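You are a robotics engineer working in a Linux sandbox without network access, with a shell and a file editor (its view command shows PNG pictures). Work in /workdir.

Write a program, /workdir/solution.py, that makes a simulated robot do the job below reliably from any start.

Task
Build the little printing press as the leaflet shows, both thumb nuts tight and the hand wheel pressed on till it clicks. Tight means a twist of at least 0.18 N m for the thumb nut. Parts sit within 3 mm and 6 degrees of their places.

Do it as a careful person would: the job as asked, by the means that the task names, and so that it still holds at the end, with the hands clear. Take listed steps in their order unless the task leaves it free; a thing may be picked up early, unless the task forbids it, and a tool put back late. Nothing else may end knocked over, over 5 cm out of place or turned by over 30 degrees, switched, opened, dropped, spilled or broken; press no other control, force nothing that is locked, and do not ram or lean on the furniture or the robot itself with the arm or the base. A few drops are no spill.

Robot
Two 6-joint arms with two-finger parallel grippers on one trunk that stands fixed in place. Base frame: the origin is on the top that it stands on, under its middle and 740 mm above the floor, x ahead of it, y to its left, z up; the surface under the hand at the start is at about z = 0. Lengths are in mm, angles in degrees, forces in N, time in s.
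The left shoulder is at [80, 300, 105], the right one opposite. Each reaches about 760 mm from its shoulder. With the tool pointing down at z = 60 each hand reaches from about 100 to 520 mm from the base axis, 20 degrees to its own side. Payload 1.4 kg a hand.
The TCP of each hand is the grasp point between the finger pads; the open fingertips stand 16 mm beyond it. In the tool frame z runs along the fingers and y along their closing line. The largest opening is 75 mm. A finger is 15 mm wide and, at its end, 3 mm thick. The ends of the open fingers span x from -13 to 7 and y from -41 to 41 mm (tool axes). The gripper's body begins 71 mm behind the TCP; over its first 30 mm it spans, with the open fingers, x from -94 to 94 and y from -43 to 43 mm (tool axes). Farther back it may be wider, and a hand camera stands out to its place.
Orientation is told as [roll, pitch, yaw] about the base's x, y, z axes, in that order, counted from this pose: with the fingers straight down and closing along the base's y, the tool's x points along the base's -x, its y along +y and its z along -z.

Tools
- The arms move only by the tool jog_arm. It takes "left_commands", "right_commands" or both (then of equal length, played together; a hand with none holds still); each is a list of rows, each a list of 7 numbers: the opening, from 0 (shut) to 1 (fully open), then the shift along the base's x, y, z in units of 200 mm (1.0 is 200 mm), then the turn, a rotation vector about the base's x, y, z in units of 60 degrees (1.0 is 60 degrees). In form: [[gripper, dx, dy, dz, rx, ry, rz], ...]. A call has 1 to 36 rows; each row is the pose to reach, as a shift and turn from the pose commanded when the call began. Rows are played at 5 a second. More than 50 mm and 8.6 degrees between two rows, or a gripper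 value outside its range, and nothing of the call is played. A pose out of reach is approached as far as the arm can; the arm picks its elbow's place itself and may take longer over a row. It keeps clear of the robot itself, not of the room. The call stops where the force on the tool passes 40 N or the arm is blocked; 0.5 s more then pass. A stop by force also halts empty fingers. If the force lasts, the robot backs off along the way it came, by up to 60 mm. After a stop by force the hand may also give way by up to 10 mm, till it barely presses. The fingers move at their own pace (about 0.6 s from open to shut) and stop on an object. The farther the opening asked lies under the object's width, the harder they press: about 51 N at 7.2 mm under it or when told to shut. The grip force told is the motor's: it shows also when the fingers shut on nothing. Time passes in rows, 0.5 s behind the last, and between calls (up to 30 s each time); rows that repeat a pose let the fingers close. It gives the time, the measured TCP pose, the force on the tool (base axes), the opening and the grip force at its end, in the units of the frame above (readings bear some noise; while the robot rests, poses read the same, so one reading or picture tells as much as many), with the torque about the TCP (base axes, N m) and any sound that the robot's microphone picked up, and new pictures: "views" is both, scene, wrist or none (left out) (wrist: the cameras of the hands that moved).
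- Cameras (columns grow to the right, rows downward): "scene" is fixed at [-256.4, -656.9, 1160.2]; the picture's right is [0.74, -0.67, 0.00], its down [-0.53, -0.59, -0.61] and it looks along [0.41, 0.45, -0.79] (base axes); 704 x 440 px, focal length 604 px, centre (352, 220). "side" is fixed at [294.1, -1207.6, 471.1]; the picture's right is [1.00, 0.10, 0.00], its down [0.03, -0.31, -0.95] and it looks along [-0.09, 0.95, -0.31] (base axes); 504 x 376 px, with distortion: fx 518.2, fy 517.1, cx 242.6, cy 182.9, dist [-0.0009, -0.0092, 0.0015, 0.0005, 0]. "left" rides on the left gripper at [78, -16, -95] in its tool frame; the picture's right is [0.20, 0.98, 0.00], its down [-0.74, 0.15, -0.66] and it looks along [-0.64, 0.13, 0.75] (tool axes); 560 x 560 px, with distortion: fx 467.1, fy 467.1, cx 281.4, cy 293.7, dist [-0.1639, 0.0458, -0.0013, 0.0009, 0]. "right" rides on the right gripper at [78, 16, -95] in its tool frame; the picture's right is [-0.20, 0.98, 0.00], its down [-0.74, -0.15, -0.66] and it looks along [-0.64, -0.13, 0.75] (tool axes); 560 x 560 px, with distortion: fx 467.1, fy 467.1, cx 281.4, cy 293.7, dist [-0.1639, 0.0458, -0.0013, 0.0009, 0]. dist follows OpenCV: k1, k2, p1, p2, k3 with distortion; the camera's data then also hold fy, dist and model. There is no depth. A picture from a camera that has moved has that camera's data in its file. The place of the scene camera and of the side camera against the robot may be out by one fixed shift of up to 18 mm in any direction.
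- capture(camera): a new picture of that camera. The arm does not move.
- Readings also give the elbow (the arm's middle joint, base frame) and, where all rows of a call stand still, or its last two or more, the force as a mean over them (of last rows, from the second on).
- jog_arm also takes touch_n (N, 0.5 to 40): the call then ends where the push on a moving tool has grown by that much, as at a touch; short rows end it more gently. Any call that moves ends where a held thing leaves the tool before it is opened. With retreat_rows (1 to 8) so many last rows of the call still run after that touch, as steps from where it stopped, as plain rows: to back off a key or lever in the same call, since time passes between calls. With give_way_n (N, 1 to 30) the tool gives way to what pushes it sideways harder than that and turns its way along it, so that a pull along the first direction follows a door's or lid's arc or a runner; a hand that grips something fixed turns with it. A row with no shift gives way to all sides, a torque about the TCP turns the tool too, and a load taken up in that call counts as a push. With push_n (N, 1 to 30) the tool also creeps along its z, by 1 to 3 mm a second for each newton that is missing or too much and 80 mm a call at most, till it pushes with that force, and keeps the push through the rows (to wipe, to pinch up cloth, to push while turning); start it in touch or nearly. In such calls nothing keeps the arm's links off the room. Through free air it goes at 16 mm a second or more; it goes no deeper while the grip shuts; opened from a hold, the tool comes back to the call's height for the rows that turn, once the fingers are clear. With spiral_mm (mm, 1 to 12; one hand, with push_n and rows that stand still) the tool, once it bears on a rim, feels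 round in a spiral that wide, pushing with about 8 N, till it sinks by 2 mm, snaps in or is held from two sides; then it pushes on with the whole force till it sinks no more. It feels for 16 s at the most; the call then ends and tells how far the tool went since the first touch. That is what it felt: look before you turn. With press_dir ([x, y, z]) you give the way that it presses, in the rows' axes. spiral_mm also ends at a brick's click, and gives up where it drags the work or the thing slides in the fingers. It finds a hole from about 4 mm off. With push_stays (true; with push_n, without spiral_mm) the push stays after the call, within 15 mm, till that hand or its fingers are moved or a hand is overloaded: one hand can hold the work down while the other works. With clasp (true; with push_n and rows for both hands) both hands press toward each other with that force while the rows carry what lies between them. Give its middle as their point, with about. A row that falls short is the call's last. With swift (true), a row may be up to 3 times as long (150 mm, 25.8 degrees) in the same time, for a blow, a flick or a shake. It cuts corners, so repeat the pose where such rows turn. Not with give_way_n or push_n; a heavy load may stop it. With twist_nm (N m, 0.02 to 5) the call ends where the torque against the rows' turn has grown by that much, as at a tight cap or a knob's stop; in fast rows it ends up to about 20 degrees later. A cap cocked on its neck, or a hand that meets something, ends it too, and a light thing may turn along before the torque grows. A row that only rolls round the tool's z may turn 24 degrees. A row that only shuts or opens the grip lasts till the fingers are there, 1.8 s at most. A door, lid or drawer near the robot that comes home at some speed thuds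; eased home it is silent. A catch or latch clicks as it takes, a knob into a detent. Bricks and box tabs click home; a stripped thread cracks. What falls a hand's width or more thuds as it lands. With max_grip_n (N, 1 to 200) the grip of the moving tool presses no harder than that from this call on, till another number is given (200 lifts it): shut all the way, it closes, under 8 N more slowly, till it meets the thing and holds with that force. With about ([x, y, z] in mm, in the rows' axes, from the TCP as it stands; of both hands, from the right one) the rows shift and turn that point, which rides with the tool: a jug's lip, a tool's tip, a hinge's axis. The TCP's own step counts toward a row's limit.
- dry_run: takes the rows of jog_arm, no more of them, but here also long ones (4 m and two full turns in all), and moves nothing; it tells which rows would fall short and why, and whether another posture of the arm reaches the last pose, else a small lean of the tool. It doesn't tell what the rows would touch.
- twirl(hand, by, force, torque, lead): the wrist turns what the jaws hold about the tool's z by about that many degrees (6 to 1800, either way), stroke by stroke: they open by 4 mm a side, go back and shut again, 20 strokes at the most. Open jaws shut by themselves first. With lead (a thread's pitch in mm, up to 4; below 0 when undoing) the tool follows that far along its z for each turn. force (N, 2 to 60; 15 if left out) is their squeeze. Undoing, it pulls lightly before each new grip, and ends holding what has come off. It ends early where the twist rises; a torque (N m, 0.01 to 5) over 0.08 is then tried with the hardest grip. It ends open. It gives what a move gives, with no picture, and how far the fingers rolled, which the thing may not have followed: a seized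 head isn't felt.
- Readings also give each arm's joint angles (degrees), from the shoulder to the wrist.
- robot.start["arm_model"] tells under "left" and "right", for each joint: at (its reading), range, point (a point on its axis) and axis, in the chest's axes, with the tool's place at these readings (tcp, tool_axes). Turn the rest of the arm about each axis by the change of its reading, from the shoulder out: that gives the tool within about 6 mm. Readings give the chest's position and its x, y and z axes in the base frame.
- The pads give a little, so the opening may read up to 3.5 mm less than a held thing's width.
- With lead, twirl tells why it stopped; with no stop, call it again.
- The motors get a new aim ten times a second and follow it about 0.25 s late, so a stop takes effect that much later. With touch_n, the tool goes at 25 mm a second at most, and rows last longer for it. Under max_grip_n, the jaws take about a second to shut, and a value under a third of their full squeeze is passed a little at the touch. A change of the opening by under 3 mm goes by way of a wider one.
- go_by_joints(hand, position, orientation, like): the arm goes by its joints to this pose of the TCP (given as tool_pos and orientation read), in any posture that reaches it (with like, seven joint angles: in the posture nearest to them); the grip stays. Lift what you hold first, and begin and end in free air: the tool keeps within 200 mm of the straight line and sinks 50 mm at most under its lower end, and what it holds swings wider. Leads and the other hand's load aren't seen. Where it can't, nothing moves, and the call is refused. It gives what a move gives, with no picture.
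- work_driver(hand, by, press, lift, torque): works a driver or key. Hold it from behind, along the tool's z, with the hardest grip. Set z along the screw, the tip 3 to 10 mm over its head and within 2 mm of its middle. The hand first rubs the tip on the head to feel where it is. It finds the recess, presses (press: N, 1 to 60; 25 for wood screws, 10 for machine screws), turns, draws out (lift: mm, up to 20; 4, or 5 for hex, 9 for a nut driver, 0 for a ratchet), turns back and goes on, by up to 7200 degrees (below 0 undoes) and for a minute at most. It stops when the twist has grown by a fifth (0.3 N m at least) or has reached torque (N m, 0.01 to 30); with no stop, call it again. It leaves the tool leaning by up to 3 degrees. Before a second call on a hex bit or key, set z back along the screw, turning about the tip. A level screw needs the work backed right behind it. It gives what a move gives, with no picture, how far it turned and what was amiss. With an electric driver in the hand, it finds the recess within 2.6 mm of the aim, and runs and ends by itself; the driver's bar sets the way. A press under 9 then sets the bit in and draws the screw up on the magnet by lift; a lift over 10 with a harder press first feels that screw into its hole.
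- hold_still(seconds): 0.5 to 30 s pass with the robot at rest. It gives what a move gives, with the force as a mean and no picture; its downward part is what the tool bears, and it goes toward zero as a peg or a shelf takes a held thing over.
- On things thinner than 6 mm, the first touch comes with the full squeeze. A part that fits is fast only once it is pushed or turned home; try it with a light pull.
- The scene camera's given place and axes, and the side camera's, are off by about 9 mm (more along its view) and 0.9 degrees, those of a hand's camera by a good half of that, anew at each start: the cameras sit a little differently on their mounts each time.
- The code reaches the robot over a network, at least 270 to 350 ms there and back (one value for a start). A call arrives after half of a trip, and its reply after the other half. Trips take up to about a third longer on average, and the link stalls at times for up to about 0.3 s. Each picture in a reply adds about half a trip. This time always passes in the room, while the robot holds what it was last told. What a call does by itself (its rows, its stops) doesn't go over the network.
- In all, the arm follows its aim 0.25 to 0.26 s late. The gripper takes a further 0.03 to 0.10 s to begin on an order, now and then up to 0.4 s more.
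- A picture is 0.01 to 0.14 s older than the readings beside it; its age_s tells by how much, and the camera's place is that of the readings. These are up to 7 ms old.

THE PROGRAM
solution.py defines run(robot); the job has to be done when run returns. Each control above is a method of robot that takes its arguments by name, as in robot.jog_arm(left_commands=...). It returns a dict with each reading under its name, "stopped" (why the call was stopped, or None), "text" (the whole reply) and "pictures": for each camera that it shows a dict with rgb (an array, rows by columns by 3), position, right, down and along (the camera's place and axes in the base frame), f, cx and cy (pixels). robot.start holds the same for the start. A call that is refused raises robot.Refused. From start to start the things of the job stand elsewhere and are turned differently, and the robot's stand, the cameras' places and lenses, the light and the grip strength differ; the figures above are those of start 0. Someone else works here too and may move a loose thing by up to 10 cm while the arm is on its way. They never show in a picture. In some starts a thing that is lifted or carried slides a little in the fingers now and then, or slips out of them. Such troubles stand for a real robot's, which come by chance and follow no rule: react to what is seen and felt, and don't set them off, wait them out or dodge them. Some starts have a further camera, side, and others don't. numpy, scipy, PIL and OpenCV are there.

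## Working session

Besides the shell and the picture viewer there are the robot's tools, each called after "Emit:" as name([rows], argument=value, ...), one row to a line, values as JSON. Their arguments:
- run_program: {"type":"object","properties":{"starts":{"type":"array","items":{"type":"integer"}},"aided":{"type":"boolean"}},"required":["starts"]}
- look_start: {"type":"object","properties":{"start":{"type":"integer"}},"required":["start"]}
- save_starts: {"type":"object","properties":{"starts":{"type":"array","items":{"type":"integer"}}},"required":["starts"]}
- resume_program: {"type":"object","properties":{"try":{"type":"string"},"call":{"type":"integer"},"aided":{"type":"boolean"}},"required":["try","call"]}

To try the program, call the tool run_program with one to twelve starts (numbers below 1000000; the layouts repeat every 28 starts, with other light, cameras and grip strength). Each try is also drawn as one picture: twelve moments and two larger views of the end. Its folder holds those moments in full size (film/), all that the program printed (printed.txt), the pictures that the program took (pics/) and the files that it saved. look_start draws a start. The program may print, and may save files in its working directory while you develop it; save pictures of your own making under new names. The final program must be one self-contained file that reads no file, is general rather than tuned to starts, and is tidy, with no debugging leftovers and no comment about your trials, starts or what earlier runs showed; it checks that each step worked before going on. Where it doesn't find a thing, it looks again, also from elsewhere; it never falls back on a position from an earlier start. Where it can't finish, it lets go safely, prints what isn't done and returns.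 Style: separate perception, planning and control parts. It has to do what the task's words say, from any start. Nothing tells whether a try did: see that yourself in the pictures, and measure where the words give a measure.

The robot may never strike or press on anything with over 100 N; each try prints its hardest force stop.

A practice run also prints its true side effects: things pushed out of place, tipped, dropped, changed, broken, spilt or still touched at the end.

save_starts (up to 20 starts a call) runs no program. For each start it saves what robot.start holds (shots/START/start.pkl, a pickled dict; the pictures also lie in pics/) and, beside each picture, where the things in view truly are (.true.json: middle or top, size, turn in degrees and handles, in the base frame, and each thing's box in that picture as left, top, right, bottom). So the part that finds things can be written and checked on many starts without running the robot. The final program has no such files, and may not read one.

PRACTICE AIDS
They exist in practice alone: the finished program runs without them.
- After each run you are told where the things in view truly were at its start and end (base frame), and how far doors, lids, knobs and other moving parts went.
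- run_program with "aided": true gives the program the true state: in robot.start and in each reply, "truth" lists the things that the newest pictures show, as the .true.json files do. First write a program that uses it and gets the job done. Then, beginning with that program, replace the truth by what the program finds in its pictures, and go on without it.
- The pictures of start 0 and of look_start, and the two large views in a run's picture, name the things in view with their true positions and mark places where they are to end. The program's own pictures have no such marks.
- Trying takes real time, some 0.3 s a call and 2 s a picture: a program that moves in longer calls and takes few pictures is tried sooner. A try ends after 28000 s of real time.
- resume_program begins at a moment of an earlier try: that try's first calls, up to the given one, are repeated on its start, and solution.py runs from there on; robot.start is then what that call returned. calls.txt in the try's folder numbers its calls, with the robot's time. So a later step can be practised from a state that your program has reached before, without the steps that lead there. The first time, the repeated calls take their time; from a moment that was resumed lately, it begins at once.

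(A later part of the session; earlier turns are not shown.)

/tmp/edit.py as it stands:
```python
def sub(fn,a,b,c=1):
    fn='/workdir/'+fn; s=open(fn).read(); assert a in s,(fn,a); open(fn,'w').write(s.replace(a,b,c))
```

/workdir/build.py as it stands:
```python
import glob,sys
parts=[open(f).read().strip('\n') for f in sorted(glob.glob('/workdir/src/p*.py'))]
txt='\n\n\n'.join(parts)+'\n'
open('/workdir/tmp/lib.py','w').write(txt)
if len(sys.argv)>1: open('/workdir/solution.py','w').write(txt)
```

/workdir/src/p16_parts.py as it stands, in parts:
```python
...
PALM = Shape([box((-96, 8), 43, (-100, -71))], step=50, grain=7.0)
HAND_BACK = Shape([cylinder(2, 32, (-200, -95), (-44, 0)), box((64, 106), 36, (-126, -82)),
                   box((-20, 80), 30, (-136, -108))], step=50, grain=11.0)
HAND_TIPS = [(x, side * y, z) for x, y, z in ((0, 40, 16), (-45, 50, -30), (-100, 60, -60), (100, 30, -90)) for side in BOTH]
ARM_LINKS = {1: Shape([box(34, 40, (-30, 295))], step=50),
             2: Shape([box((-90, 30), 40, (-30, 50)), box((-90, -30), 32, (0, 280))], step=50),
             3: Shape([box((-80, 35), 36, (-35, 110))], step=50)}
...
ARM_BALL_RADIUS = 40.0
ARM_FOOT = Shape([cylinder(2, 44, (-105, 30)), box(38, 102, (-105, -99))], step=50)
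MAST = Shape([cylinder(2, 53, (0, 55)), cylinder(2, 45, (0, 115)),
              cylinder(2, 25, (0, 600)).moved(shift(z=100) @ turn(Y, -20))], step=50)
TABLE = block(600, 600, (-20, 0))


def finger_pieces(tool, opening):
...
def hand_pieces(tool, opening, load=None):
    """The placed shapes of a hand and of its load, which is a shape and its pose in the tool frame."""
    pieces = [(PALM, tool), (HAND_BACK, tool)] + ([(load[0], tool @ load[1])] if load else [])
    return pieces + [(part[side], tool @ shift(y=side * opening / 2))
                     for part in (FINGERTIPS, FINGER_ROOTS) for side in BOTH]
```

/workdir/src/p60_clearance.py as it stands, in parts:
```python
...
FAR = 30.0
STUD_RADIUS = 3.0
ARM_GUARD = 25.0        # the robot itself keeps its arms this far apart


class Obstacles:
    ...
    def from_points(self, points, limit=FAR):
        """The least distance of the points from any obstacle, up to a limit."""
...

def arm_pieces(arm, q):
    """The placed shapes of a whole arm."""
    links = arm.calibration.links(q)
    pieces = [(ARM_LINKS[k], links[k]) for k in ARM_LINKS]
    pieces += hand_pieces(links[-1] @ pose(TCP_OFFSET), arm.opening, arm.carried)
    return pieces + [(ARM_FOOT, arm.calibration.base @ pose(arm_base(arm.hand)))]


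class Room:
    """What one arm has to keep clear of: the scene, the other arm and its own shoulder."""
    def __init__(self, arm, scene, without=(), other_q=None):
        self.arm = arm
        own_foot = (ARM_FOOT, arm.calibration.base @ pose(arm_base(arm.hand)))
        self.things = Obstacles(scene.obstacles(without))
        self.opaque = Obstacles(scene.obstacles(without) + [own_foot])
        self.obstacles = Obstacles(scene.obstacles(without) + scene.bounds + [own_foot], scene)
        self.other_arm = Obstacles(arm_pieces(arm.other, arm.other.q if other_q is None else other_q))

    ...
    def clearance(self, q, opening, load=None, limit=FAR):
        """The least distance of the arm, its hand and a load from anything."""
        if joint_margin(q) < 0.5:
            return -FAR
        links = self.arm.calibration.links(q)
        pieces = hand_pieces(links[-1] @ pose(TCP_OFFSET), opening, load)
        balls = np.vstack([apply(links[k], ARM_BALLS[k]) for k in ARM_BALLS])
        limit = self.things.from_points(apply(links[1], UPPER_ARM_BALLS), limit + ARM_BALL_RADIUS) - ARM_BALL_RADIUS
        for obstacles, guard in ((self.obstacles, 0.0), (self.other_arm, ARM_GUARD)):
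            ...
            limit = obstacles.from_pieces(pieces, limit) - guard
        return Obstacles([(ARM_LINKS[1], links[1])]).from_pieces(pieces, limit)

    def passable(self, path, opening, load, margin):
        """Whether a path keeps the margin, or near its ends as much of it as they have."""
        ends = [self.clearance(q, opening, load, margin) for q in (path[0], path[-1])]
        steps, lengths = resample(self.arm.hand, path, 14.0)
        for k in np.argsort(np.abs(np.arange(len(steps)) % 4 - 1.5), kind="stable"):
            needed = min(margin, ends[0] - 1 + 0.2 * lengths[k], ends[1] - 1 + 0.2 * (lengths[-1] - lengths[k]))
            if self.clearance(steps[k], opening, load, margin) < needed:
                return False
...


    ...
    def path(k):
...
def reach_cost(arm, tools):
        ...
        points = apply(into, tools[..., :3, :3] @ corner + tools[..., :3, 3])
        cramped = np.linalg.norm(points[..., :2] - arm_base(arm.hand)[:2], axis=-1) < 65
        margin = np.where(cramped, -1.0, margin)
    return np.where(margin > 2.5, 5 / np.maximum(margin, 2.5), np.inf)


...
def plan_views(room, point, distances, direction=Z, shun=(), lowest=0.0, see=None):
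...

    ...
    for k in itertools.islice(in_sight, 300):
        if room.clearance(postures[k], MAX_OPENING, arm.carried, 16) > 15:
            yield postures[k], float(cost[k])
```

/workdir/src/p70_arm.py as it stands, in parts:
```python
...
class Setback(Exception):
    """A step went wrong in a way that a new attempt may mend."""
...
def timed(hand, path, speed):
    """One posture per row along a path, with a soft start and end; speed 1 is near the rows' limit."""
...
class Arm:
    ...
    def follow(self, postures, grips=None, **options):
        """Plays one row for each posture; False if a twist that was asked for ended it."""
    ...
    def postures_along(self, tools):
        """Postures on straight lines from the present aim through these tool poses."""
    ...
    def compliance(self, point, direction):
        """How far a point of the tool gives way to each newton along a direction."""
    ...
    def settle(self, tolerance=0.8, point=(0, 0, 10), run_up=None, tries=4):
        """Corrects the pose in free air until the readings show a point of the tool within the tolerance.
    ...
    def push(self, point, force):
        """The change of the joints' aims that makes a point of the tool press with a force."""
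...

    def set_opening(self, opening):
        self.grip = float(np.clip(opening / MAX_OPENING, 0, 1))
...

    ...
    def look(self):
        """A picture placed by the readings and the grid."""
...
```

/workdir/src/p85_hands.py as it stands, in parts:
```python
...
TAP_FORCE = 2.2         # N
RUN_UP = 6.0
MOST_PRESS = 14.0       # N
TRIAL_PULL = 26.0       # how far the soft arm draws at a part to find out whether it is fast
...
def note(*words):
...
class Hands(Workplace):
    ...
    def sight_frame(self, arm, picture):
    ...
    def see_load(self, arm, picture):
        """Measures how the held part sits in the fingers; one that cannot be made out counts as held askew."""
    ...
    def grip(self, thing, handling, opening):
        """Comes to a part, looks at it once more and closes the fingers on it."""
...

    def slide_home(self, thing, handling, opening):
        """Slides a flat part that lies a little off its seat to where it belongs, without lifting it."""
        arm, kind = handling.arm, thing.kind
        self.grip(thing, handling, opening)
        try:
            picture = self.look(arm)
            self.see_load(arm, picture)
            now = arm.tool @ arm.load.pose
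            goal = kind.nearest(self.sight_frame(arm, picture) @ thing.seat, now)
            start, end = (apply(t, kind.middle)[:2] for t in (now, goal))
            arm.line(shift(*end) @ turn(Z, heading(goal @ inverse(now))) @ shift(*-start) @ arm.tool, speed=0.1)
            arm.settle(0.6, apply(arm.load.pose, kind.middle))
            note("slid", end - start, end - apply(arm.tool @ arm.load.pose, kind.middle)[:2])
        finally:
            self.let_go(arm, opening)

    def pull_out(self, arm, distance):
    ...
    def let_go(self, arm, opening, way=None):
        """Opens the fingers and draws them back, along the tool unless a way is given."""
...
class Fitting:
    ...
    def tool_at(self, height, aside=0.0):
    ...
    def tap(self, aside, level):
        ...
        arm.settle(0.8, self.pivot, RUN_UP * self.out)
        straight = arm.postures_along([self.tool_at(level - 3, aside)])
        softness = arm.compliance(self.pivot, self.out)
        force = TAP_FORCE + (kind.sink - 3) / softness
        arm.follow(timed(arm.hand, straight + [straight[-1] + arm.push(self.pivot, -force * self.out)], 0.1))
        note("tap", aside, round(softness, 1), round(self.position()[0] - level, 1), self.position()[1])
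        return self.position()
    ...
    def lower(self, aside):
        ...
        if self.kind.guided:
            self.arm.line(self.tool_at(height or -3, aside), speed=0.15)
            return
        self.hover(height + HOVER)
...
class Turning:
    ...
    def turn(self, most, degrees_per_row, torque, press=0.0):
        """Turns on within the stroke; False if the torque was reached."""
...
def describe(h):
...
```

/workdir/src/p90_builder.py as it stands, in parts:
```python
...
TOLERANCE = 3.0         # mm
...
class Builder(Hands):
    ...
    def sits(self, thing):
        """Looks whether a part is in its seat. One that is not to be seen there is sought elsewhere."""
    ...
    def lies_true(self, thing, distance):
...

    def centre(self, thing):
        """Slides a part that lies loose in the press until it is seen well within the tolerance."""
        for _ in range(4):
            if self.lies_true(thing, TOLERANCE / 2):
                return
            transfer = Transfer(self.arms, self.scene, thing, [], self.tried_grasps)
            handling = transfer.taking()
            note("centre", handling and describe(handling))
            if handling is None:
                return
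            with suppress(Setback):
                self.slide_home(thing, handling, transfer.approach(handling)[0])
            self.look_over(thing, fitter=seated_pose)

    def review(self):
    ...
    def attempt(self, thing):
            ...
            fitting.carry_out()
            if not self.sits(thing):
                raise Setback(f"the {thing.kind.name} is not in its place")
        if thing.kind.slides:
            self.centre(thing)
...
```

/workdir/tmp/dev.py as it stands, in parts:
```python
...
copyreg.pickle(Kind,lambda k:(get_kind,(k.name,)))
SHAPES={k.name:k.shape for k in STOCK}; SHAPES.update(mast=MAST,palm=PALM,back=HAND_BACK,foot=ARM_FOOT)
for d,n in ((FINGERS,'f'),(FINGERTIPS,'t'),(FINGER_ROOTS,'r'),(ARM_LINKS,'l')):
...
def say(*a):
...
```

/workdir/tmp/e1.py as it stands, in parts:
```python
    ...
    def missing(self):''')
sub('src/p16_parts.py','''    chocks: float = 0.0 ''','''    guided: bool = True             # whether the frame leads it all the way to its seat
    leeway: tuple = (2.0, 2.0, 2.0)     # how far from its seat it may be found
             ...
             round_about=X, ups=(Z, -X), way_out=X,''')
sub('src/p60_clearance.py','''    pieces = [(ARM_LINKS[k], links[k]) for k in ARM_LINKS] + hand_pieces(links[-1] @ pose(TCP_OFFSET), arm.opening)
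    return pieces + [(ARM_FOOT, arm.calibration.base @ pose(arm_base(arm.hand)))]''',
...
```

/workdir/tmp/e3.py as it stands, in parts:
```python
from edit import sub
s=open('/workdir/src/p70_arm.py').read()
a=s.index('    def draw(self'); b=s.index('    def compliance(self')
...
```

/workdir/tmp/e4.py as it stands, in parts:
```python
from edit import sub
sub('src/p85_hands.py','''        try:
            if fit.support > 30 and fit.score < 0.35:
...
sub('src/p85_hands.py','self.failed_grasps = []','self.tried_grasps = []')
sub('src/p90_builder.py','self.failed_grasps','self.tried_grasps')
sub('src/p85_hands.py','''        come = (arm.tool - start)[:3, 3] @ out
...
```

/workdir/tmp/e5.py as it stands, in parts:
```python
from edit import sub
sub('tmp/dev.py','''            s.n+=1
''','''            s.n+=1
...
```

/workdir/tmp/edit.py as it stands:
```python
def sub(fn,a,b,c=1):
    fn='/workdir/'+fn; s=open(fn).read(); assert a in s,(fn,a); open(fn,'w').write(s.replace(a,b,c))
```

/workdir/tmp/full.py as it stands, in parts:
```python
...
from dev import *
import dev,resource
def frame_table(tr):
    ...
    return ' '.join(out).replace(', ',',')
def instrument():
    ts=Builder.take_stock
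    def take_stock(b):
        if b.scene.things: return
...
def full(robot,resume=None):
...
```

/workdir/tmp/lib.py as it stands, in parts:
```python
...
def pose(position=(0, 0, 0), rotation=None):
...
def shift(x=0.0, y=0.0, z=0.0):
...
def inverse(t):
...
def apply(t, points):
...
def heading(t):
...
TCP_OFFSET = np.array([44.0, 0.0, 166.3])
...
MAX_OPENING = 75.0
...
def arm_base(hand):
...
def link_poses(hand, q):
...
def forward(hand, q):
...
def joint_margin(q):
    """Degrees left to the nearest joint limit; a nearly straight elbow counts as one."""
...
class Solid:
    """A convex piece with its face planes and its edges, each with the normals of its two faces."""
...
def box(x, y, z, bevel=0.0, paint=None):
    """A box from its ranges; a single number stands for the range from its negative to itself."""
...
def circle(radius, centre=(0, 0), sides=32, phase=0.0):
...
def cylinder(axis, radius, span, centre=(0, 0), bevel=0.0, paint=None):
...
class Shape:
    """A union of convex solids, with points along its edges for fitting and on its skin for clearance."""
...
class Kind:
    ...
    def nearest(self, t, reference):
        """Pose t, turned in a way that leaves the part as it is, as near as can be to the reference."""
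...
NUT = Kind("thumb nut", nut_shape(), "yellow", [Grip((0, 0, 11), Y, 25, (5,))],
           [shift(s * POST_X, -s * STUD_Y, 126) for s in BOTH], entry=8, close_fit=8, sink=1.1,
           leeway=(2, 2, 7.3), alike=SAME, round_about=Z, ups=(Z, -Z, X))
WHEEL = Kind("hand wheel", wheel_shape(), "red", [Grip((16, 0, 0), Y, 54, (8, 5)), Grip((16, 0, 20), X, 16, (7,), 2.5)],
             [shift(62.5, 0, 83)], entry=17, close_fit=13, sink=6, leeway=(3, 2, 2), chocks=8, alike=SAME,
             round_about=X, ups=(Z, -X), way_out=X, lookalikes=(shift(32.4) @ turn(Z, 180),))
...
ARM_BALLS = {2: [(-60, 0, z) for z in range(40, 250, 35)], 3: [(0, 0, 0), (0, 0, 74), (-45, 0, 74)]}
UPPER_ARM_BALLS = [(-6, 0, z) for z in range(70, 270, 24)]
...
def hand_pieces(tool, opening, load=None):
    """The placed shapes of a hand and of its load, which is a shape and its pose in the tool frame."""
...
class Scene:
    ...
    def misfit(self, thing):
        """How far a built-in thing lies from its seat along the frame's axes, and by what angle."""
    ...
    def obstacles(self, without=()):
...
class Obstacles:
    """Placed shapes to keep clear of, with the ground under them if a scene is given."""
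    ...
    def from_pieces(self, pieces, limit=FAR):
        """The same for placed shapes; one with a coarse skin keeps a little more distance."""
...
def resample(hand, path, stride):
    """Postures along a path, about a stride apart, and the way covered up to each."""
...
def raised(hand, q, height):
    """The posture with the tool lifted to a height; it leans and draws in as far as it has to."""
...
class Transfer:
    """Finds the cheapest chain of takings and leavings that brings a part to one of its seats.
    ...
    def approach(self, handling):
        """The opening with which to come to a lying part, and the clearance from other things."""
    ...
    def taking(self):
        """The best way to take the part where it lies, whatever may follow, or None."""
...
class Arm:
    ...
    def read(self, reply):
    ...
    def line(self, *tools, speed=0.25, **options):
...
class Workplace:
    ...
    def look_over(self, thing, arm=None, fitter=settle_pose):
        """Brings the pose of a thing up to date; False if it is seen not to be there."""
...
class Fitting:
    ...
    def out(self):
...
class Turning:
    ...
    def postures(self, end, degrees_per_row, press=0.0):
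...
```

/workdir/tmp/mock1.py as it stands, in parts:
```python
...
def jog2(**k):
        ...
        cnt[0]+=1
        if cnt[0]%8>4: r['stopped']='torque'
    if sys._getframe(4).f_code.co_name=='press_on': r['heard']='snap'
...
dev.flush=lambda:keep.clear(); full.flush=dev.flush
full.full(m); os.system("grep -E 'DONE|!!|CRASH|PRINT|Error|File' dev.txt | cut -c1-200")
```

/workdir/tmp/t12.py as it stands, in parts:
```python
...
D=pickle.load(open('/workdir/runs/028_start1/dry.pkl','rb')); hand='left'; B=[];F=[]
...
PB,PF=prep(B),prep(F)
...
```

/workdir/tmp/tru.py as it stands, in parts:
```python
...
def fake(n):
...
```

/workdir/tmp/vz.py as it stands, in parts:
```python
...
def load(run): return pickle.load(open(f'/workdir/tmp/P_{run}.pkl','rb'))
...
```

```bash
cd /workdir/tmp; export OMP_NUM_THREADS=1; cat > t14.py <<'E'
exec(open('t12.py').read().split('W,H=')[0])
img=np.full((700,1500,3),255,np.uint8)
def px(p,k): return int(250+500*k+p[0]*2),int(330-p[1]*2)
cam=np.array([84,-17,-104.])
MOT=Shape([HAND_BACK.solids[0]],step=50,grain=5)
def camgap(T1):
    c=apply(T1,cam); return np.linalg.norm([c[0],c[1],min(c[2],0)])-np.interp(c[2],[50,85],[62,49])
P=np.vstack([apply(t,s.skin) for s,t in hand_pieces(np.eye(4),75)[2:]]+[PALM.skin,MOT.skin]); D=[]
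for q,T1,T0 in zip(B,*PB):
    if camgap(T1)<5: continue
    a=apply(T0,P); d=np.linalg.norm(np.c_[a[:,:2]-(20,0),np.maximum(a[:,2],0)],axis=1); i=d.argmin(); D.append(d[i]); c=a[i]
    col=(0,0,255) if i<len(P)-len(PALM.skin)-len(MOT.skin) else (255,0,0)
    cv2.circle(img,px(c[[0,2]],0),2,col,-1); cv2.circle(img,px(c[[0,1]],1),2,col,-1); cv2.circle(img,px((np.hypot(c[0]-20,c[1]),c[2]),2),2,col,-1)
    if d[i]>72:
        T=forward(hand,q); print(round(d[i]),np.degrees(q).round(),T[:3,3].round(),'cam',apply(T,cam).round(),'mast',round(Obstacles([(MAST,np.eye(4)),(ARM_FOOT,pose(arm_base(hand)))]).from_pieces(hand_pieces(T,75),200)))
print(np.percentile(D,[0,10,50,75,90,95,100]))
for k in range(3):
    for v in range(-100,101,50): cv2.line(img,px((v,-100),k),px((v,100),k),(200,200,200)); cv2.line(img,px((-100,v),k),px((100,v),k),(200,200,200))
    cv2.circle(img,px((0,0),k),4,(0,0,0),-1)
cv2.imwrite('a.png',img)
E
python3 t14.py
```

```text
83 [-95. -13. 149.  45. -29.  47.] [157. 149.  25.] cam [155. 217. 141.] mast 18
87 [-85.   8. 135.  65. -12.  62.] [143. 178.  15.] cam [187. 178. 142.] mast 12
84 [-10. -46. 163.  27. -18.  30.] [247. 341.  25.] cam [118. 357.  63.] mast 7
92 [-30.  -5. 143.  60. -42. -52.] [203. 315.  25.] cam [114. 221.  61.] mast -12
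139 [-49.  -4. 142.  41. -41. -25.] [247. 233.  15.] cam [121. 214.  58.] mast 14
84 [-68. -20. 150.  46. -40. -59.] [187. 194.  15.] cam [ 57. 174.  41.] mast 5
75 [-49.  -3. 132.  71.  -0.  20.] [147. 224.  50.] cam [127. 266. 176.] mast 18
95 [ -3. -39. 162.  23. -17.  26.] [248. 357.  15.] cam [120. 354.  57.] mast 5
82 [-84.  -7. 144.  52. -18.  58.] [161. 170.  15.] cam [184. 211. 141.] mast 12
72 [-58. -23. 148.  52.   1.  85.] [179. 190.  15.] cam [234. 259. 116.] mast 26
76 [-63.  -9. 134.  68.  -5.  26.] [146. 208.  50.] cam [130. 265. 171.] mast 12
132 [  0. -16. 147.  35.  30.  17.] [245. 227.  15.] cam [141. 286.  77.] mast 5
87 [-26.  -1. 140.  56. -27.  18.] [211. 323.  25.] cam [144. 314. 141.] mast 11
135 [-24. -15. 142.  44.  -1.  -5.] [224. 228.  15.] cam [124. 243. 104.] mast 7
76 [-56. -22. 145.  54.   2.  34.] [152. 197.  25.] cam [136. 288. 124.] mast 10
81 [-85. -21. 154.  38. -35.  27.] [182. 174.  25.] cam [134. 267. 110.] mast 8
78 [-70. -19. 145.  49.  -1.  47.] [147. 168.  15.] cam [165. 256. 115.] mast 11
130 [-21. -18. 151.  31.  32.   1.] [194. 156.  15.] cam [108. 233.  85.] mast 2
74 [-42.  10. 128.  75.  20.  71.] [143. 202.  25.] cam [216. 277. 110.] mast 29
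129 [-38. -19. 149.  33. -30. -13.] [249. 247.  15.] cam [123. 241.  62.] mast 1
117 [-90.  12. 133.  59. -37.  -2.] [159. 163.  25.] cam [ 80. 209. 124.] mast 6
83 [-81.  -7. 139.  57. -13.  36.] [145. 174.  25.] cam [146. 235. 145.] mast 9
73 [-40.  -9. 134.  70.   7.  32.] [149. 228.  50.] cam [136. 294. 167.] mast 11
141 [-53. -15. 140.  45.  -6.  -3.] [185. 163.  25.] cam [ 99. 222. 110.] mast 12
78 [-67. -14. 143.  58.   2.  81.] [155. 178.  15.] cam [224. 227. 119.] mast 17
77 [-60. -14. 141.  58.   2.  41.] [147. 193.  25.] cam [154. 273. 133.] mast 8
80 [-66.  13. 126.  77. -14.  -8.] [137. 209.  50.] cam [ 83. 199. 173.] mast 16
113 [-54. -30. 155.  26. -31. -33.] [231. 175.  25.] cam [ 98. 180.  46.] mast 6
131 [ 52.   1. 141.  48.  44.  10.] [235. 348.  25.] cam [137. 335. 116.] mast 6
87 [-37. -44. 157.  36.   4. -17.] [182. 179.  25.] cam [ 67. 223.  79.] mast -30
91 [-25. -40. 155.  37.   5. -17.] [204. 204.  25.] cam [ 85. 224.  85.] mast -27
96 [ 27. -40. 162.  24.  25.  18.] [251. 332.  15.] cam [119. 324.  42.] mast -16
[ 21.62  35.63  47.39  49.89  74.26  86.67 140.82]
```

View /workdir/tmp/a.png

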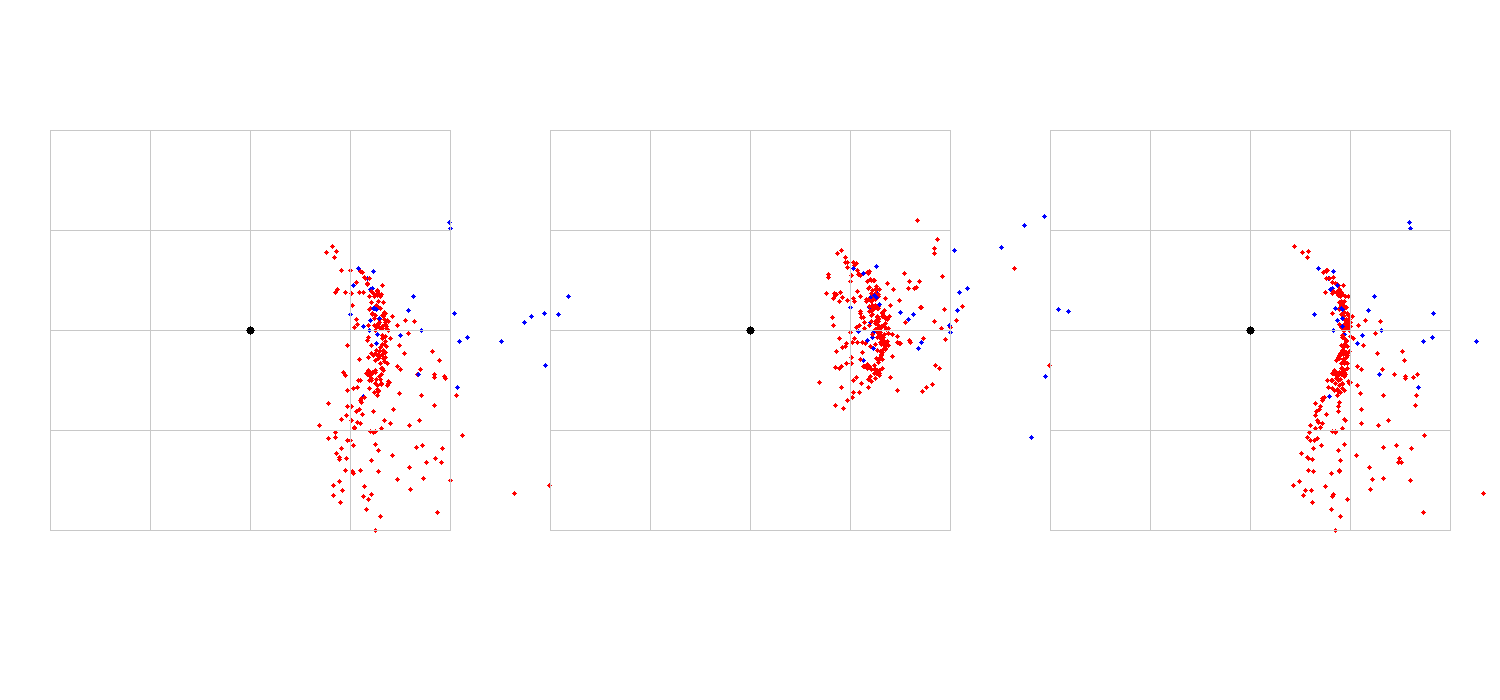

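```bash
cd /workdir; export OMP_NUM_THREADS=1
cat > tmp/e6.py <<'E'
from edit import sub
sub('src/p16_parts.py','''HAND_BACK = Shape([cylinder(2, 32, (-200, -95), (-44, 0)), box((64, 106), 36, (-126, -82)),
                   box((-20, 80), 30, (-136, -108))], step=50, grain=11.0)
''','''HAND_MOTOR = Shape([cylinder(2, 32, (-200, -95), (-44, 0))], step=50, grain=11.0)
CAMERA_BRACKET = Shape([box((64, 106), 36, (-126, -82)), box((-20, 80), 30, (-136, -108))], step=50, grain=11.0)
CAMERA_DEPTH, CAMERA_RADIUS = 11.0, 17.0
''')
sub('src/p16_parts.py','''ARM_FOOT = Shape([cylinder(2, 44, (-105, 30)), box(38, 102, (-105, -99))], step=50)
''','''ARM_FOOT = Shape([cylinder(2, 44, (-105, 30)), box(38, 102, (-105, -99))], step=50)
# The robot itself keeps a hand out of these spaces around its own arm.
FOOT_GUARD = Shape([cylinder(2, 50, (-105, 10)), box(52, 116, (-105, -86))], step=50)
UPPER_ARM_GUARD = Shape([Solid([(*p, z) for z, r in ((-46, 14), (-28, 40), (0, 49), (50, 49), (85, 35))
                                for p in circle(r, sides=16)]), cylinder(2, 35, (0, 295))], step=50)
''')
sub('src/p16_parts.py','''    pieces = [(PALM, tool), (HAND_BACK, tool)] + ([(load[0], tool @ load[1])] if load else [])
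''','''    pieces = [(CAMERA_BRACKET, tool), (PALM, tool), (HAND_MOTOR, tool)] + ([(load[0], tool @ load[1])] if load else [])
''')
sub('src/p60_clearance.py','''        own_foot = (ARM_FOOT, arm.calibration.base @ pose(arm_base(arm.hand)))
        self.things = Obstacles(scene.obstacles(without))
        self.opaque = Obstacles(scene.obstacles(without) + [own_foot])
        self.obstacles = Obstacles(scene.obstacles(without) + scene.bounds + [own_foot], scene)
''','''        foot = arm.calibration.base @ pose(arm_base(arm.hand))
        self.things = Obstacles(scene.obstacles(without))
        self.opaque = Obstacles(scene.obstacles(without) + [(ARM_FOOT, foot)])
        self.obstacles = Obstacles(scene.obstacles(without) + scene.bounds + [(FOOT_GUARD, foot)], scene)
''')
sub('src/p60_clearance.py','''        return Obstacles([(ARM_LINKS[1], links[1])]).from_pieces(pieces, limit)
''','''        return min(limit, OWN_ARM_SCALE * (self.own_clearance(q, opening, load) - 1))

    def own_clearance(self, q, opening, load):
        """The hand's distance from the space that the robot guards around its upper arm, by the readings."""
        links = link_poses(self.arm.hand, q)
        tool = inverse(links[1]) @ links[-1] @ pose(TCP_OFFSET)
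        camera = apply(tool @ self.arm.calibration.nominal_mount, [-CAMERA_DEPTH * Z])
        limit = UPPER_ARM.from_points(camera, FAR + CAMERA_RADIUS) - CAMERA_RADIUS
        return UPPER_ARM.from_pieces(hand_pieces(tool, opening, load)[1:], min(limit, FAR / 2))
''')
sub('src/p60_clearance.py','''def arm_pieces(arm, q):''','''UPPER_ARM = Obstacles([(UPPER_ARM_GUARD, np.eye(4))])


def arm_pieces(arm, q):''')
sub('src/p60_clearance.py','''ARM_GUARD = 25.0        # the robot itself keeps its arms this far apart
''','''ARM_GUARD = 25.0        # the robot itself keeps its arms this far apart
OWN_ARM_SCALE = 2.5     # how much more a distance from the own arm counts, being known exactly
''')
sub('src/p60_clearance.py','''        cramped = np.linalg.norm(points[..., :2] - arm_base(arm.hand)[:2], axis=-1) < 65
''','''        cramped = (np.linalg.norm(points[..., :2] - arm_base(arm.hand)[:2], axis=-1) < 65) & (points[..., 2] < 160)
''')
sub('tmp/dev.py','back=HAND_BACK','back=CAMERA_BRACKET,motor=HAND_MOTOR')
E
python3 tmp/e6.py; python3 build.py; cd tmp; cat > t15.py <<'E'
exec(open('t12.py').read().split('def prep')[0])
arms,sc=fake(1); arm=arms[0]; room=Room(arm,sc); foot=Obstacles([(FOOT_GUARD,pose(arm_base('left')))])
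def c(q): return min(room.own_clearance(q,75,None),foot.from_pieces(hand_pieces(forward('left',q),75)))
print(np.percentile([c(q) for q in B],[0,5,25,50,75,90,95,98,100]).round(1))
print(np.percentile([c(q) for q in F],[0,5,25,50]).round(1))
for q in B:
    if c(q)>2: print(round(c(q)),np.degrees(q).round(),forward('left',q)[:3,3].round(),round(room.own_clearance(q,75,None)))
E
python3 t15.py; python3 t1.py 3 16 26
```

```text
[-37.9 -19.4  -5.2  -1.7   1.    2.7   4.   10.6  15. ]
[-6.1 -1.6  6.4 15. ]
10 [-42. -28. 150.  57.   5.  90.] [184. 229.  15.] 10
11 [-65. -17. 138.  67.  -2.  52.] [147. 205.  50.] 11
8 [-35. -37. 155.  51.  -5. -83.] [165. 191.  15.] 15
5 [-95. -13. 149.  45. -29.  47.] [157. 149.  25.] 15
2 [-44. -40. 138.  74.   5.  35.] [140. 238.  90.] 2
15 [-76. -17. 138.  66.  -3.  62.] [137. 181.  50.] 15
3 [ 27. -25. 147.  61.  26. -20.] [181. 266.  50.] 3
2 [-24. -43. 156.  52. -19. -68.] [187. 259.  15.] 2
2 [-23. -22. 134.  81.   5.  -7.] [122. 253.  90.] 2
5 [ 32. -23. 152.  57.  10. -70.] [191. 298.  15.] 5
3 [-35. -15. 131.  81.   4. -40.] [119. 211.  90.] 3
12 [-58. -23. 148.  52.   1.  85.] [179. 190.  15.] 15
7 [-34.  -3. 137.  67.  14.  52.] [148. 234.  25.] 15
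5 [-47. -28. 137.  85. -20. -38.] [121. 282.  90.] 5
5 [-63.  -9. 134.  68.  -5.  26.] [146. 208.  50.] 5
4 [ 20. -46. 129.  85.  -1. -62.] [165. 299. 140.] 4
3 [-21. -19. 134.  78.  16. -17.] [120. 214.  90.] 3
4 [-39. -34. 150.  56.  -6. -71.] [151. 196.  25.] 4
2 [-26.  -1. 140.  56. -27.  18.] [211. 323.  25.] 2
4 [-72.   1. 141.  67. -31.  20.] [181. 250.  50.] 7
2 [-12. -47. 130.  84.  16. -17.] [121. 227. 140.] 2
3 [-16. -23. 132.  80.  10.  48.] [158. 276.  90.] 3
2 [-55. -12. 140.  46.  -6.  -4.] [172. 166.  15.] 2
4 [ 14. -13. 129.  84. -11. -48.] [154. 322.  90.] 4
4 [ 33. -16. 131.  85.   2. -73.] [171. 315.  90.] 4
4 [-49.  -8. 138.  69. -11. -80.] [133. 200.  25.] 15
7 [-41. -28. 142.  67.  -3. -84.] [138. 187.  50.] 7
15 [-42.  10. 128.  75.  20.  71.] [143. 202.  25.] 15
3 [ -5.  -8. 141.  66.   0.  47.] [159. 324.  25.] 3
15 [-68.  -4. 133.  71.  -5.  45.] [147. 206.  50.] 15
4 [-13.  -3. 139.  74.   1. -93.] [149. 230.  25.] 4
3 [  1. -24. 150.  56.   3. -40.] [168. 265.  15.] 3
12 [-48.   9. 130.  73.   9.  61.] [148. 220.  25.] 15
11 [-59.  -6. 140.  65.  -5.  64.] [167. 228.  25.] 15
3 [-52. -36. 145.  64. -10. -87.] [136. 180.  50.] 3
2 [-30. -16. 141.  46. -11.  -9.] [226. 233.  25.] 2
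2 [ 36. -14. 145.  63.  -2. -71.] [169. 335.  15.] 2
3 [-49. -13. 130.  83.  -4. -30.] [111. 226.  90.] 3
3 [ 56.  -7. 133.  82.  20.  -3.] [152. 328.  90.] 3
3 [  5.   2. 132.  84.   9.  84.] [152. 325.  50.] 3
4 [-53. -15. 140.  45.  -6.  -3.] [185. 163.  25.] 4
14 [ 59. -16. 151.  53.  27. -95.] [227. 359.  25.] 15
6 [-55.  18. 126.  75.  10.  65.] [140. 204.  15.] 15
4 [-67. -14. 143.  58.   2.  81.] [155. 178.  15.] 15
3 [-16. -53. 130.  83.  16.  65.] [153. 266. 140.] 3
4 [ -8. -27. 151.  58.  -1.  96.] [199. 328.  15.] 4
2 [ 29.  -4. 139.  73.  24.  83.] [162. 326.  25.] 2
3 [-66.  13. 126.  77. -14.  -8.] [137. 209.  50.] 13
3 [-16. -33. 154.  56. -12.  75.] [194. 339.  25.] 3
3 [-66. -26. 134.  78.  -1.  31.] [121. 222.  90.] 3
11 [ 46. -32. 157.  50.  23. -84.] [222. 316.  25.] 15
3 [  7. -22. 131.  85.  10.  87.] [169. 326.  90.] 3
2 [-28. -11. 139.  70.   9. -32.] [118. 214.  50.] 2
2 [ -4. -38. 142.  43.  10.  19.] [266. 271.  90.] 2
 3 rL311  bra:Ll14/18/5 bra:ll14/18/5 ste:l21/13/3 fel:l14/4/3* <l7,l0> bla:r16/0/3 whi:l7/9/3 whi:r29/0/3 <l7,l0> bri:l45/0/3* (l140/7) (l150/0) <l7,l0> 19s
16 rL150  bra:lr37/15/4 ste:l26/18/3 fel:l14/4/3* <l0,l0> bla:r21/0/3 whi:l15/1/3 whi:r37/0/3 <l0,l0> bri:rl14/0/8 (l150/0) (l60/22) han:rl7/0/7 <l0,l0> 23s
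26 rL192  bra:lr37/9/3 ste:l26/17/3 fel:l14/4/3* <l0,l0> bla:l7/0/3 whi:l0/8/3 whi:rr37/0/3 <l0,l0> bri:rl14/0/8 (l150/0) (l110/15) <l0,l0> 9s
```

```bash
cd /workdir; export OMP_NUM_THREADS=1; cat > tmp/e7.py <<'E'
from edit import sub
sub('src/p60_clearance.py','(self.own_clearance(q, opening, load) - 1))','(self.own_clearance(q, opening, load) - 2.5))')
sub('src/p60_clearance.py','min(limit, FAR / 2))','min(limit, FAR / 2))')
sub('src/p85_hands.py','''    def slide_home(self, thing, handling, opening):
        """Slides a flat part that lies a little off its seat to where it belongs, without lifting it."""
        arm, kind = handling.arm, thing.kind
        self.grip(thing, handling, opening)
        try:
            picture = self.look(arm)
            self.see_load(arm, picture)
            now = arm.tool @ arm.load.pose
            goal = kind.nearest(self.sight_frame(arm, picture) @ thing.seat, now)
            start, end = (apply(t, kind.middle)[:2] for t in (now, goal))
            arm.line(shift(*end) @ turn(Z, heading(goal @ inverse(now))) @ shift(*-start) @ arm.tool, speed=0.1)
            arm.settle(0.6, apply(arm.load.pose, kind.middle))
            note("slid", end - start, end - apply(arm.tool @ arm.load.pose, kind.middle)[:2])
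        finally:
            self.let_go(arm, opening)
''','''    def slide_home(self, arm):
        """Slides a gripped flat part that lies a little off its seat to where it belongs, without lifting it."""
        picture, thing = self.look(arm), arm.load.thing
        self.see_load(arm, picture)
        now = arm.tool @ arm.load.pose
        goal = thing.kind.nearest(self.sight_frame(arm, picture) @ thing.seat, now)
        start, end = (apply(t, thing.kind.middle)[:2] for t in (now, goal))
        arm.line(shift(*end) @ turn(Z, heading(goal @ inverse(now))) @ shift(*-start) @ arm.tool, speed=0.1)
        arm.settle(0.6, apply(arm.load.pose, thing.kind.middle))
        note("slid", end - start, end - apply(arm.tool @ arm.load.pose, thing.kind.middle)[:2])

    def push_home(self, arm):
        """Presses down a gripped part that has stopped short of its seat."""
        thing = arm.load.thing
        down = shift(z=-self.scene.misfit(thing)[0][2]) @ arm.tool
        arm.press(down, apply(arm.load.pose, thing.kind.middle), -2 * SEATING_FORCE * Z)
''')
sub('src/p85_hands.py','''RUN_UP = 6.0
''','''SEATING_FORCE = 2.5     # N
RUN_UP = 6.0
''')
sub('src/p70_arm.py','''    def set_opening(self, opening):''','''    def press(self, tool, point, force, speed=0.1):
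        """Moves straight to a pose and presses on from there with a force at a point of the tool."""
        straight = self.postures_along([tool])
        self.follow(timed(self.hand, straight + [straight[-1] + self.push(point, force)], speed))

    def set_opening(self, opening):''')
sub('src/p85_hands.py','''        straight = arm.postures_along([self.tool_at(level - 3, aside)])
        softness = arm.compliance(self.pivot, self.out)
        force = TAP_FORCE + (kind.sink - 3) / softness
        arm.follow(timed(arm.hand, straight + [straight[-1] + arm.push(self.pivot, -force * self.out)], 0.1))
''','''        softness = arm.compliance(self.pivot, self.out)
        arm.press(self.tool_at(level - 3, aside), self.pivot, -(TAP_FORCE + (kind.sink - 3) / softness) * self.out)
''')
sub('src/p85_hands.py','''            self.arm.line(self.tool_at(height or -3, aside), speed=0.15)
''','''            force = SEATING_FORCE * (height == 0)
            self.arm.press(self.tool_at(height or -1.5, aside), self.pivot, -force * self.out, 0.15)
''')
sub('src/p90_builder.py','''    def centre(self, thing):
        """Slides a part that lies loose in the press until it is seen well within the tolerance."""
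        for _ in range(4):
            if self.lies_true(thing, TOLERANCE / 2):
                return
            transfer = Transfer(self.arms, self.scene, thing, [], self.tried_grasps)
            handling = transfer.taking()
            note("centre", handling and describe(handling))
            if handling is None:
                return
            with suppress(Setback):
                self.slide_home(thing, handling, transfer.approach(handling)[0])
            self.look_over(thing, fitter=seated_pose)
''','''    def nudge(self, thing, move):
        """Grips a part where it is, makes a move with that arm and lets go; False if no hand can grip it."""
        transfer = Transfer(self.arms, self.scene, thing, [], self.tried_grasps)
        handling = transfer.taking()
        note("nudge", handling and describe(handling))
        if handling is None:
            return False
        opening = transfer.approach(handling)[0]
        with suppress(Setback):
            self.grip(thing, handling, opening)
            try:
                move(handling.arm)
            finally:
                self.let_go(handling.arm, opening)
        return True

    def centre(self, thing):
        """Slides a part that lies loose in the press until it is seen well within the tolerance."""
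        for _ in range(4):
            if self.lies_true(thing, TOLERANCE / 2) or not self.nudge(thing, self.slide_home):
                return
            self.look_over(thing, fitter=seated_pose)

    def stands_proud(self, thing):
        """Whether a part that slides down the frame has got into its guides but not to their end."""
        if thing.seat is None or not thing.kind.guided or thing.kind in (NUT, WHEEL):
            return False
        return thing.kind.leeway[2] < self.scene.misfit(thing)[0][2] < thing.kind.close_fit - thing.kind.sink
''')
sub('src/p90_builder.py','''            if not self.sits(thing):
                raise Setback(f"the {thing.kind.name} is not in its place")
''','''            if not (self.sits(thing) or self.stands_proud(thing) and self.nudge(thing, self.push_home) and self.sits(thing)):
                raise Setback(f"the {thing.kind.name} is not in its place")
''')
E
python3 tmp/e7.py; python3 build.py; cd tmp; (python3 mock1.py 1 > /tmp/m1.txt 2>&1 &); python3 mock1.py 17; cat /tmp/m1.txt
```

```text
[31 6/5s] DONE brass0 [-61.5 118.8 -23.6] rss 160
[54 14/13s]   !! the left arm has no clear way
[60 15/14s] DONE brass1 [  3.2  98.7 -23.6] rss 164
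[98 21/20s] DONE steel0 [-199.   -78.1  -25. ] rss 181
[139 33/32s]   !! the left arm has no clear way
[139 33/32s] PRINT Setback with the bed: the left arm has no clear way.
[173 34/34s] DONE bed0 [-441.8   96.4  -53. ] rss 194
[204 41/40s] DONE felt0 [-254.5   70.4  -55. ] rss 194
[233 44/44s] DONE black0 [200.9 -77.5 -67. ] rss 199
[266 48/47s] DONE white0 [  0.3 138.1 -77.5] rss 209
[293 50/49s] DONE white1 [-48.2 132.2 -77.5] rss 218
[337 62/61s] DONE bridge0 [ 334.8  100.6 -110. ] rss 218
[390 67/66s] DONE thumb0 [  -8.2 -117.7 -126. ] rss 218
[433 70/70s]   !! the thumb nut does not get tight
[436 70/70s] PRINT Setback with the thumb nut: the thumb nut does not get tight.
[464 72/71s]   !! the thumb nut does not get tight
[467 72/71s] PRINT Setback with the thumb nut: the thumb nut does not get tight.
[495 73/73s]   !! the thumb nut does not get tight
[498 73/73s] PRINT Setback with the thumb nut: the thumb nut does not get tight.
[526 75/75s]   !! the thumb nut does not get tight
[529 75/75s] PRINT Setback with the thumb nut: the thumb nut does not get tight.
[557 77/77s]   !! the thumb nut does not get tight
[560 77/77s] PRINT Setback with the thumb nut: the thumb nut does not get tight.
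[588 79/78s]   !! the thumb nut does not get tight
[591 79/79s] PRINT Setback with the thumb nut: the thumb nut does not get tight.
[619 80/80s]   !! the thumb nut does not get tight
[622 80/80s] PRINT Setback with the thumb nut: the thumb nut does not get tight.
[650 81/81s]   !! the thumb nut does not get tight
[653 81/81s] PRINT Setback with the thumb nut: the thumb nut does not get tight.
[653 81/81s]   !! the thumb nut could not be built in
[653 81/81s] PRINT Stopped, as the thumb nut could not be built in. Not done: thumb nut, hand wheel.
[29 7/5s] DONE brass0 [-78.4  80.8 -23.6] rss 151
[56 15/14s]   !! the left arm has no clear way
[61 16/15s] DONE brass1 [-170.4   80.8  -23.6] rss 164
[90 23/22s] DONE steel0 [ -51.9 -179.9  -25. ] rss 177
[122 27/26s] DONE bed0 [-137.1 -394.5  -51. ] rss 183
[154 32/31s] DONE felt0 [-197.8 -240.5  -55. ] rss 183
[202 37/35s] DONE black0 [-80.  229.8 -67. ] rss 183
[241 41/40s] DONE white0 [-63.7 268.7 -77.5] rss 199
[283 45/44s] DONE white1 [ 28.3 268.7 -77.5] rss 211
[329 55/54s] DONE bridge0 [-253.1  347.6 -110. ] rss 211
[381 61/60s] DONE thumb0 [-143.6  -44.3 -126. ] rss 216
[451 66/65s] DONE thumb1 [-235.6   -2.3 -126. ] rss 219
[501 71/71s] DONE hand0 [-205.6  398.4  -56. ] rss 222
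[511 79/78s] PRINT The press is built.
```

```bash
cd /workdir/tmp; export OMP_NUM_THREADS=1; cat > noway.py <<'E'
import lib
from lib import *
from builtins import print
def parts_of(room,q,opening,load):
    arm=room.arm; L=arm.calibration.links(q); pcs=hand_pieces(L[-1]@pose(TCP_OFFSET),opening,load); balls=np.vstack([apply(L[k],ARM_BALLS[k]) for k in ARM_BALLS])
    d=dict(joint=joint_margin(q)*10,upper=room.things.from_points(apply(L[1],UPPER_ARM_BALLS),70)-40,balls=room.obstacles.from_points(balls,70)-40,hand=room.obstacles.from_pieces(pcs),other=min(room.other_arm.from_pieces(pcs,60),room.other_arm.from_points(balls,100)-40)-25,self=2.5*(room.own_clearance(q,opening,load)-2.5))
    k=min(d,key=d.get); return '%s%.0f'%(k[0],d[k])
def explain(room,start,goal,opening,load):
    hand=room.arm.hand; out=['NOWAY %s %s %s -> %s %s'%(hand,np.degrees(start).round(),forward(hand,start)[:3,3].round(),np.degrees(goal).round(),forward(hand,goal)[:3,3].round())]
    if np.isnan(goal).any(): return out[0]
    for z in (170,260):
        way=[start,raised(hand,start,z),raised(hand,goal,z),goal]; st,_=resample(hand,way,25)
        out.append('  z%d '%z+' '.join(parts_of(room,q,opening,load) for q in st))
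    return '\n'.join(out)
def hook(say):
    pp=lib.plan_path
    def plan_path(room,start,goal,opening,load=None):
        r=pp(room,start,goal,opening,load)
        if r is None: say(explain(room,start,goal,opening,load))
        return r
    lib.plan_path=plan_path
E
python3 - <<'E'
import re
s=open('full.py').read()
if 'noway' not in s:
    s=s.replace("import dev,resource","import dev,resource,noway").replace("def instrument():\n","def instrument():\n    noway.hook(say)\n"); open('full.py','w').write(s)
s=open('mock1.py').read().replace("cnt[0]%8>4","cnt[0]%6>2").replace("'DONE|!!|CRASH|PRINT|Error|File' dev.txt | cut -c1-200","'!!|CRASH|PRINT|Error|File|NOWAY|^  z' dev.txt | cut -c1-300"); open('mock1.py','w').write(s)
E
(python3 mock1.py 1 > /tmp/m1.txt 2>&1 &); python3 mock1.py 17; cat /tmp/m1.txt
```

```text
[54 17/16s] NOWAY left [-33.  15.  78.  81.  -3. -29.] [325. 116. 164.] -> [-47.  -2. 114.  60.  -8. 107.] [315. 118. 104.]
  z170 h19 h19 h15 h14 h14 h13 h14 h14 h14 h15 h18 h18 h18 h18 h18 h17 h14 h13 h7 h2 h3
  z260 h19 h28 u30 u30 u30 u30 u30 u30 u30 u30 u30 u30 u30 u30 u30 u30 u30 u30 u30 u30 u30 u30 u30 u30 u30 u30 u30 u30 u30 u30 u30 h23 h10 h-2 h-4 h3
[54 17/16s]   !! the left arm has no clear way
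[139 43/43s] NOWAY left [ 26.  42.  58.  58.  -5. -10.] [507. 520.  78.] -> [-29. -14. 106.  79.  21.  63.] [242. 172. 173.]
  z170 h-6 h-4 h-2 h1 h5 h17 u30 u30 u30 u30 u30 u30 u30 u30 u30 u30 u30 u30 u30 u30 u30 u30 u30 u30 u30 u30 h29 h27 h25 h23 h21 h19 h16 h13 h9 h9
  z260 h-6 h-6 h-6 h-5 h-4 h-3 h-1 h2 h5 h9 h13 h24 u30 u30 u30 u30 u30 u30 u30 u30 u30 u30 u30 u30 u30 u30 u30 u30 u30 u30 u30 u30 u30 u30 u30 u30 u30 u30 u30 u30 u30 u30 u30 u30 h25 h9
[139 43/43s]   !! the left arm has no clear way
[139 43/43s] PRINT Setback with the bed: the left arm has no clear way.
[491 109/112s] PRINT The press is built.
[56 15/13s] NOWAY left [-51. -25. 115.  73.  15.  38.] [167. 142. 165.] -> [-15. -35. 141.  67.  24. -77.] [162. 162. 103.]
  z170 h18 h19 h12 h8 h6 h7 h7 h8 h12 h14 h17 h20 h19 h19 h19 h19 h18 h16 h7 h4 h1
  z260 h18 h27 u30 u30 u30 u30 u30 u30 u30 u30 u30 u30 u30 u30 u30 u30 u30 u30 u30 u30 u30 u30 u30 u30 u30 u30 u30 h17 h3 h-4 h-1 h1
[56 15/13s]   !! the left arm has no clear way
[503 97/101s] PRINT The press is built.
```

```bash
cd /workdir; export OMP_NUM_THREADS=1; cat > tmp/e8.py <<'E'
from edit import sub
sub('src/p60_clearance.py','''            needed = min(margin, ends[0] - 1 + 0.2 * lengths[k], ends[1] - 1 + 0.2 * (lengths[-1] - lengths[k]))
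''','''            needed = min(margin, *(ends - 1 + margin / 100 * np.array([lengths[k], lengths[-1] - lengths[k]])))
''')
sub('src/p60_clearance.py','''        ends = [self.clearance(q, opening, load, margin) for q in (path[0], path[-1])]
''','''        ends = np.array([self.clearance(q, opening, load, margin) for q in (path[0], path[-1])])
''')
sub('src/p60_clearance.py','''        if room.clearance(postures[k], MAX_OPENING, arm.carried, 16) > 15:
''','''        if all(room.clearance(postures[k], opening, arm.carried, 16) > 15 for opening in (MAX_OPENING, arm.opening)):
''')
E
python3 tmp/e8.py; python3 build.py; grep -n -E "black|STOCK" runs/026_start74/dev.txt | cut -c1-330 | head -40
```

```text
10:[67 44/259s]  p0 spot [ 76. 208.  16.] 0 [('black roller', np.float64(0.62))]
20:[71 64/353s] STOCK frame[ 0.6  0.  -0.4  0.1] bridg[ 2.8 -0.1  0.1  0. ] felt [-0.6  0.5  0.8  0.9] hand [ 3.  -0.1 -0.3  0.2] thumb[1.5 0.8 0.  2. ] thumb[ 0.  -0.8 -0.1  1.3] brass[ 1.2  0.  -0.4  0.4] brass[ 1.1 -0.3 -0.4  0.6] bed[-0.8 -0.4 -0.3  4.4] black[-199.9  414.1  -24.   173.9] steel[-0.7 -0.6 -0.5  0.7] white[ 2.
229:[656 160/1621s] PRINT Stopped, as the steel roller could not be built in. Not done: steel roller, bed, felt pad, black roller, white bearing, white bearing, bridge, thumb nut, thumb nut, hand wheel.
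232:[667 161/1639s] END brass[0.0,0.6,0.5]/0/0 white:loose brass[-1.0,0.4,0.5]/0/0 white:loose steel:loose black:loose bed:loose felt :loose bridg:loose thumb:loose thumb:loose hand :loose
```

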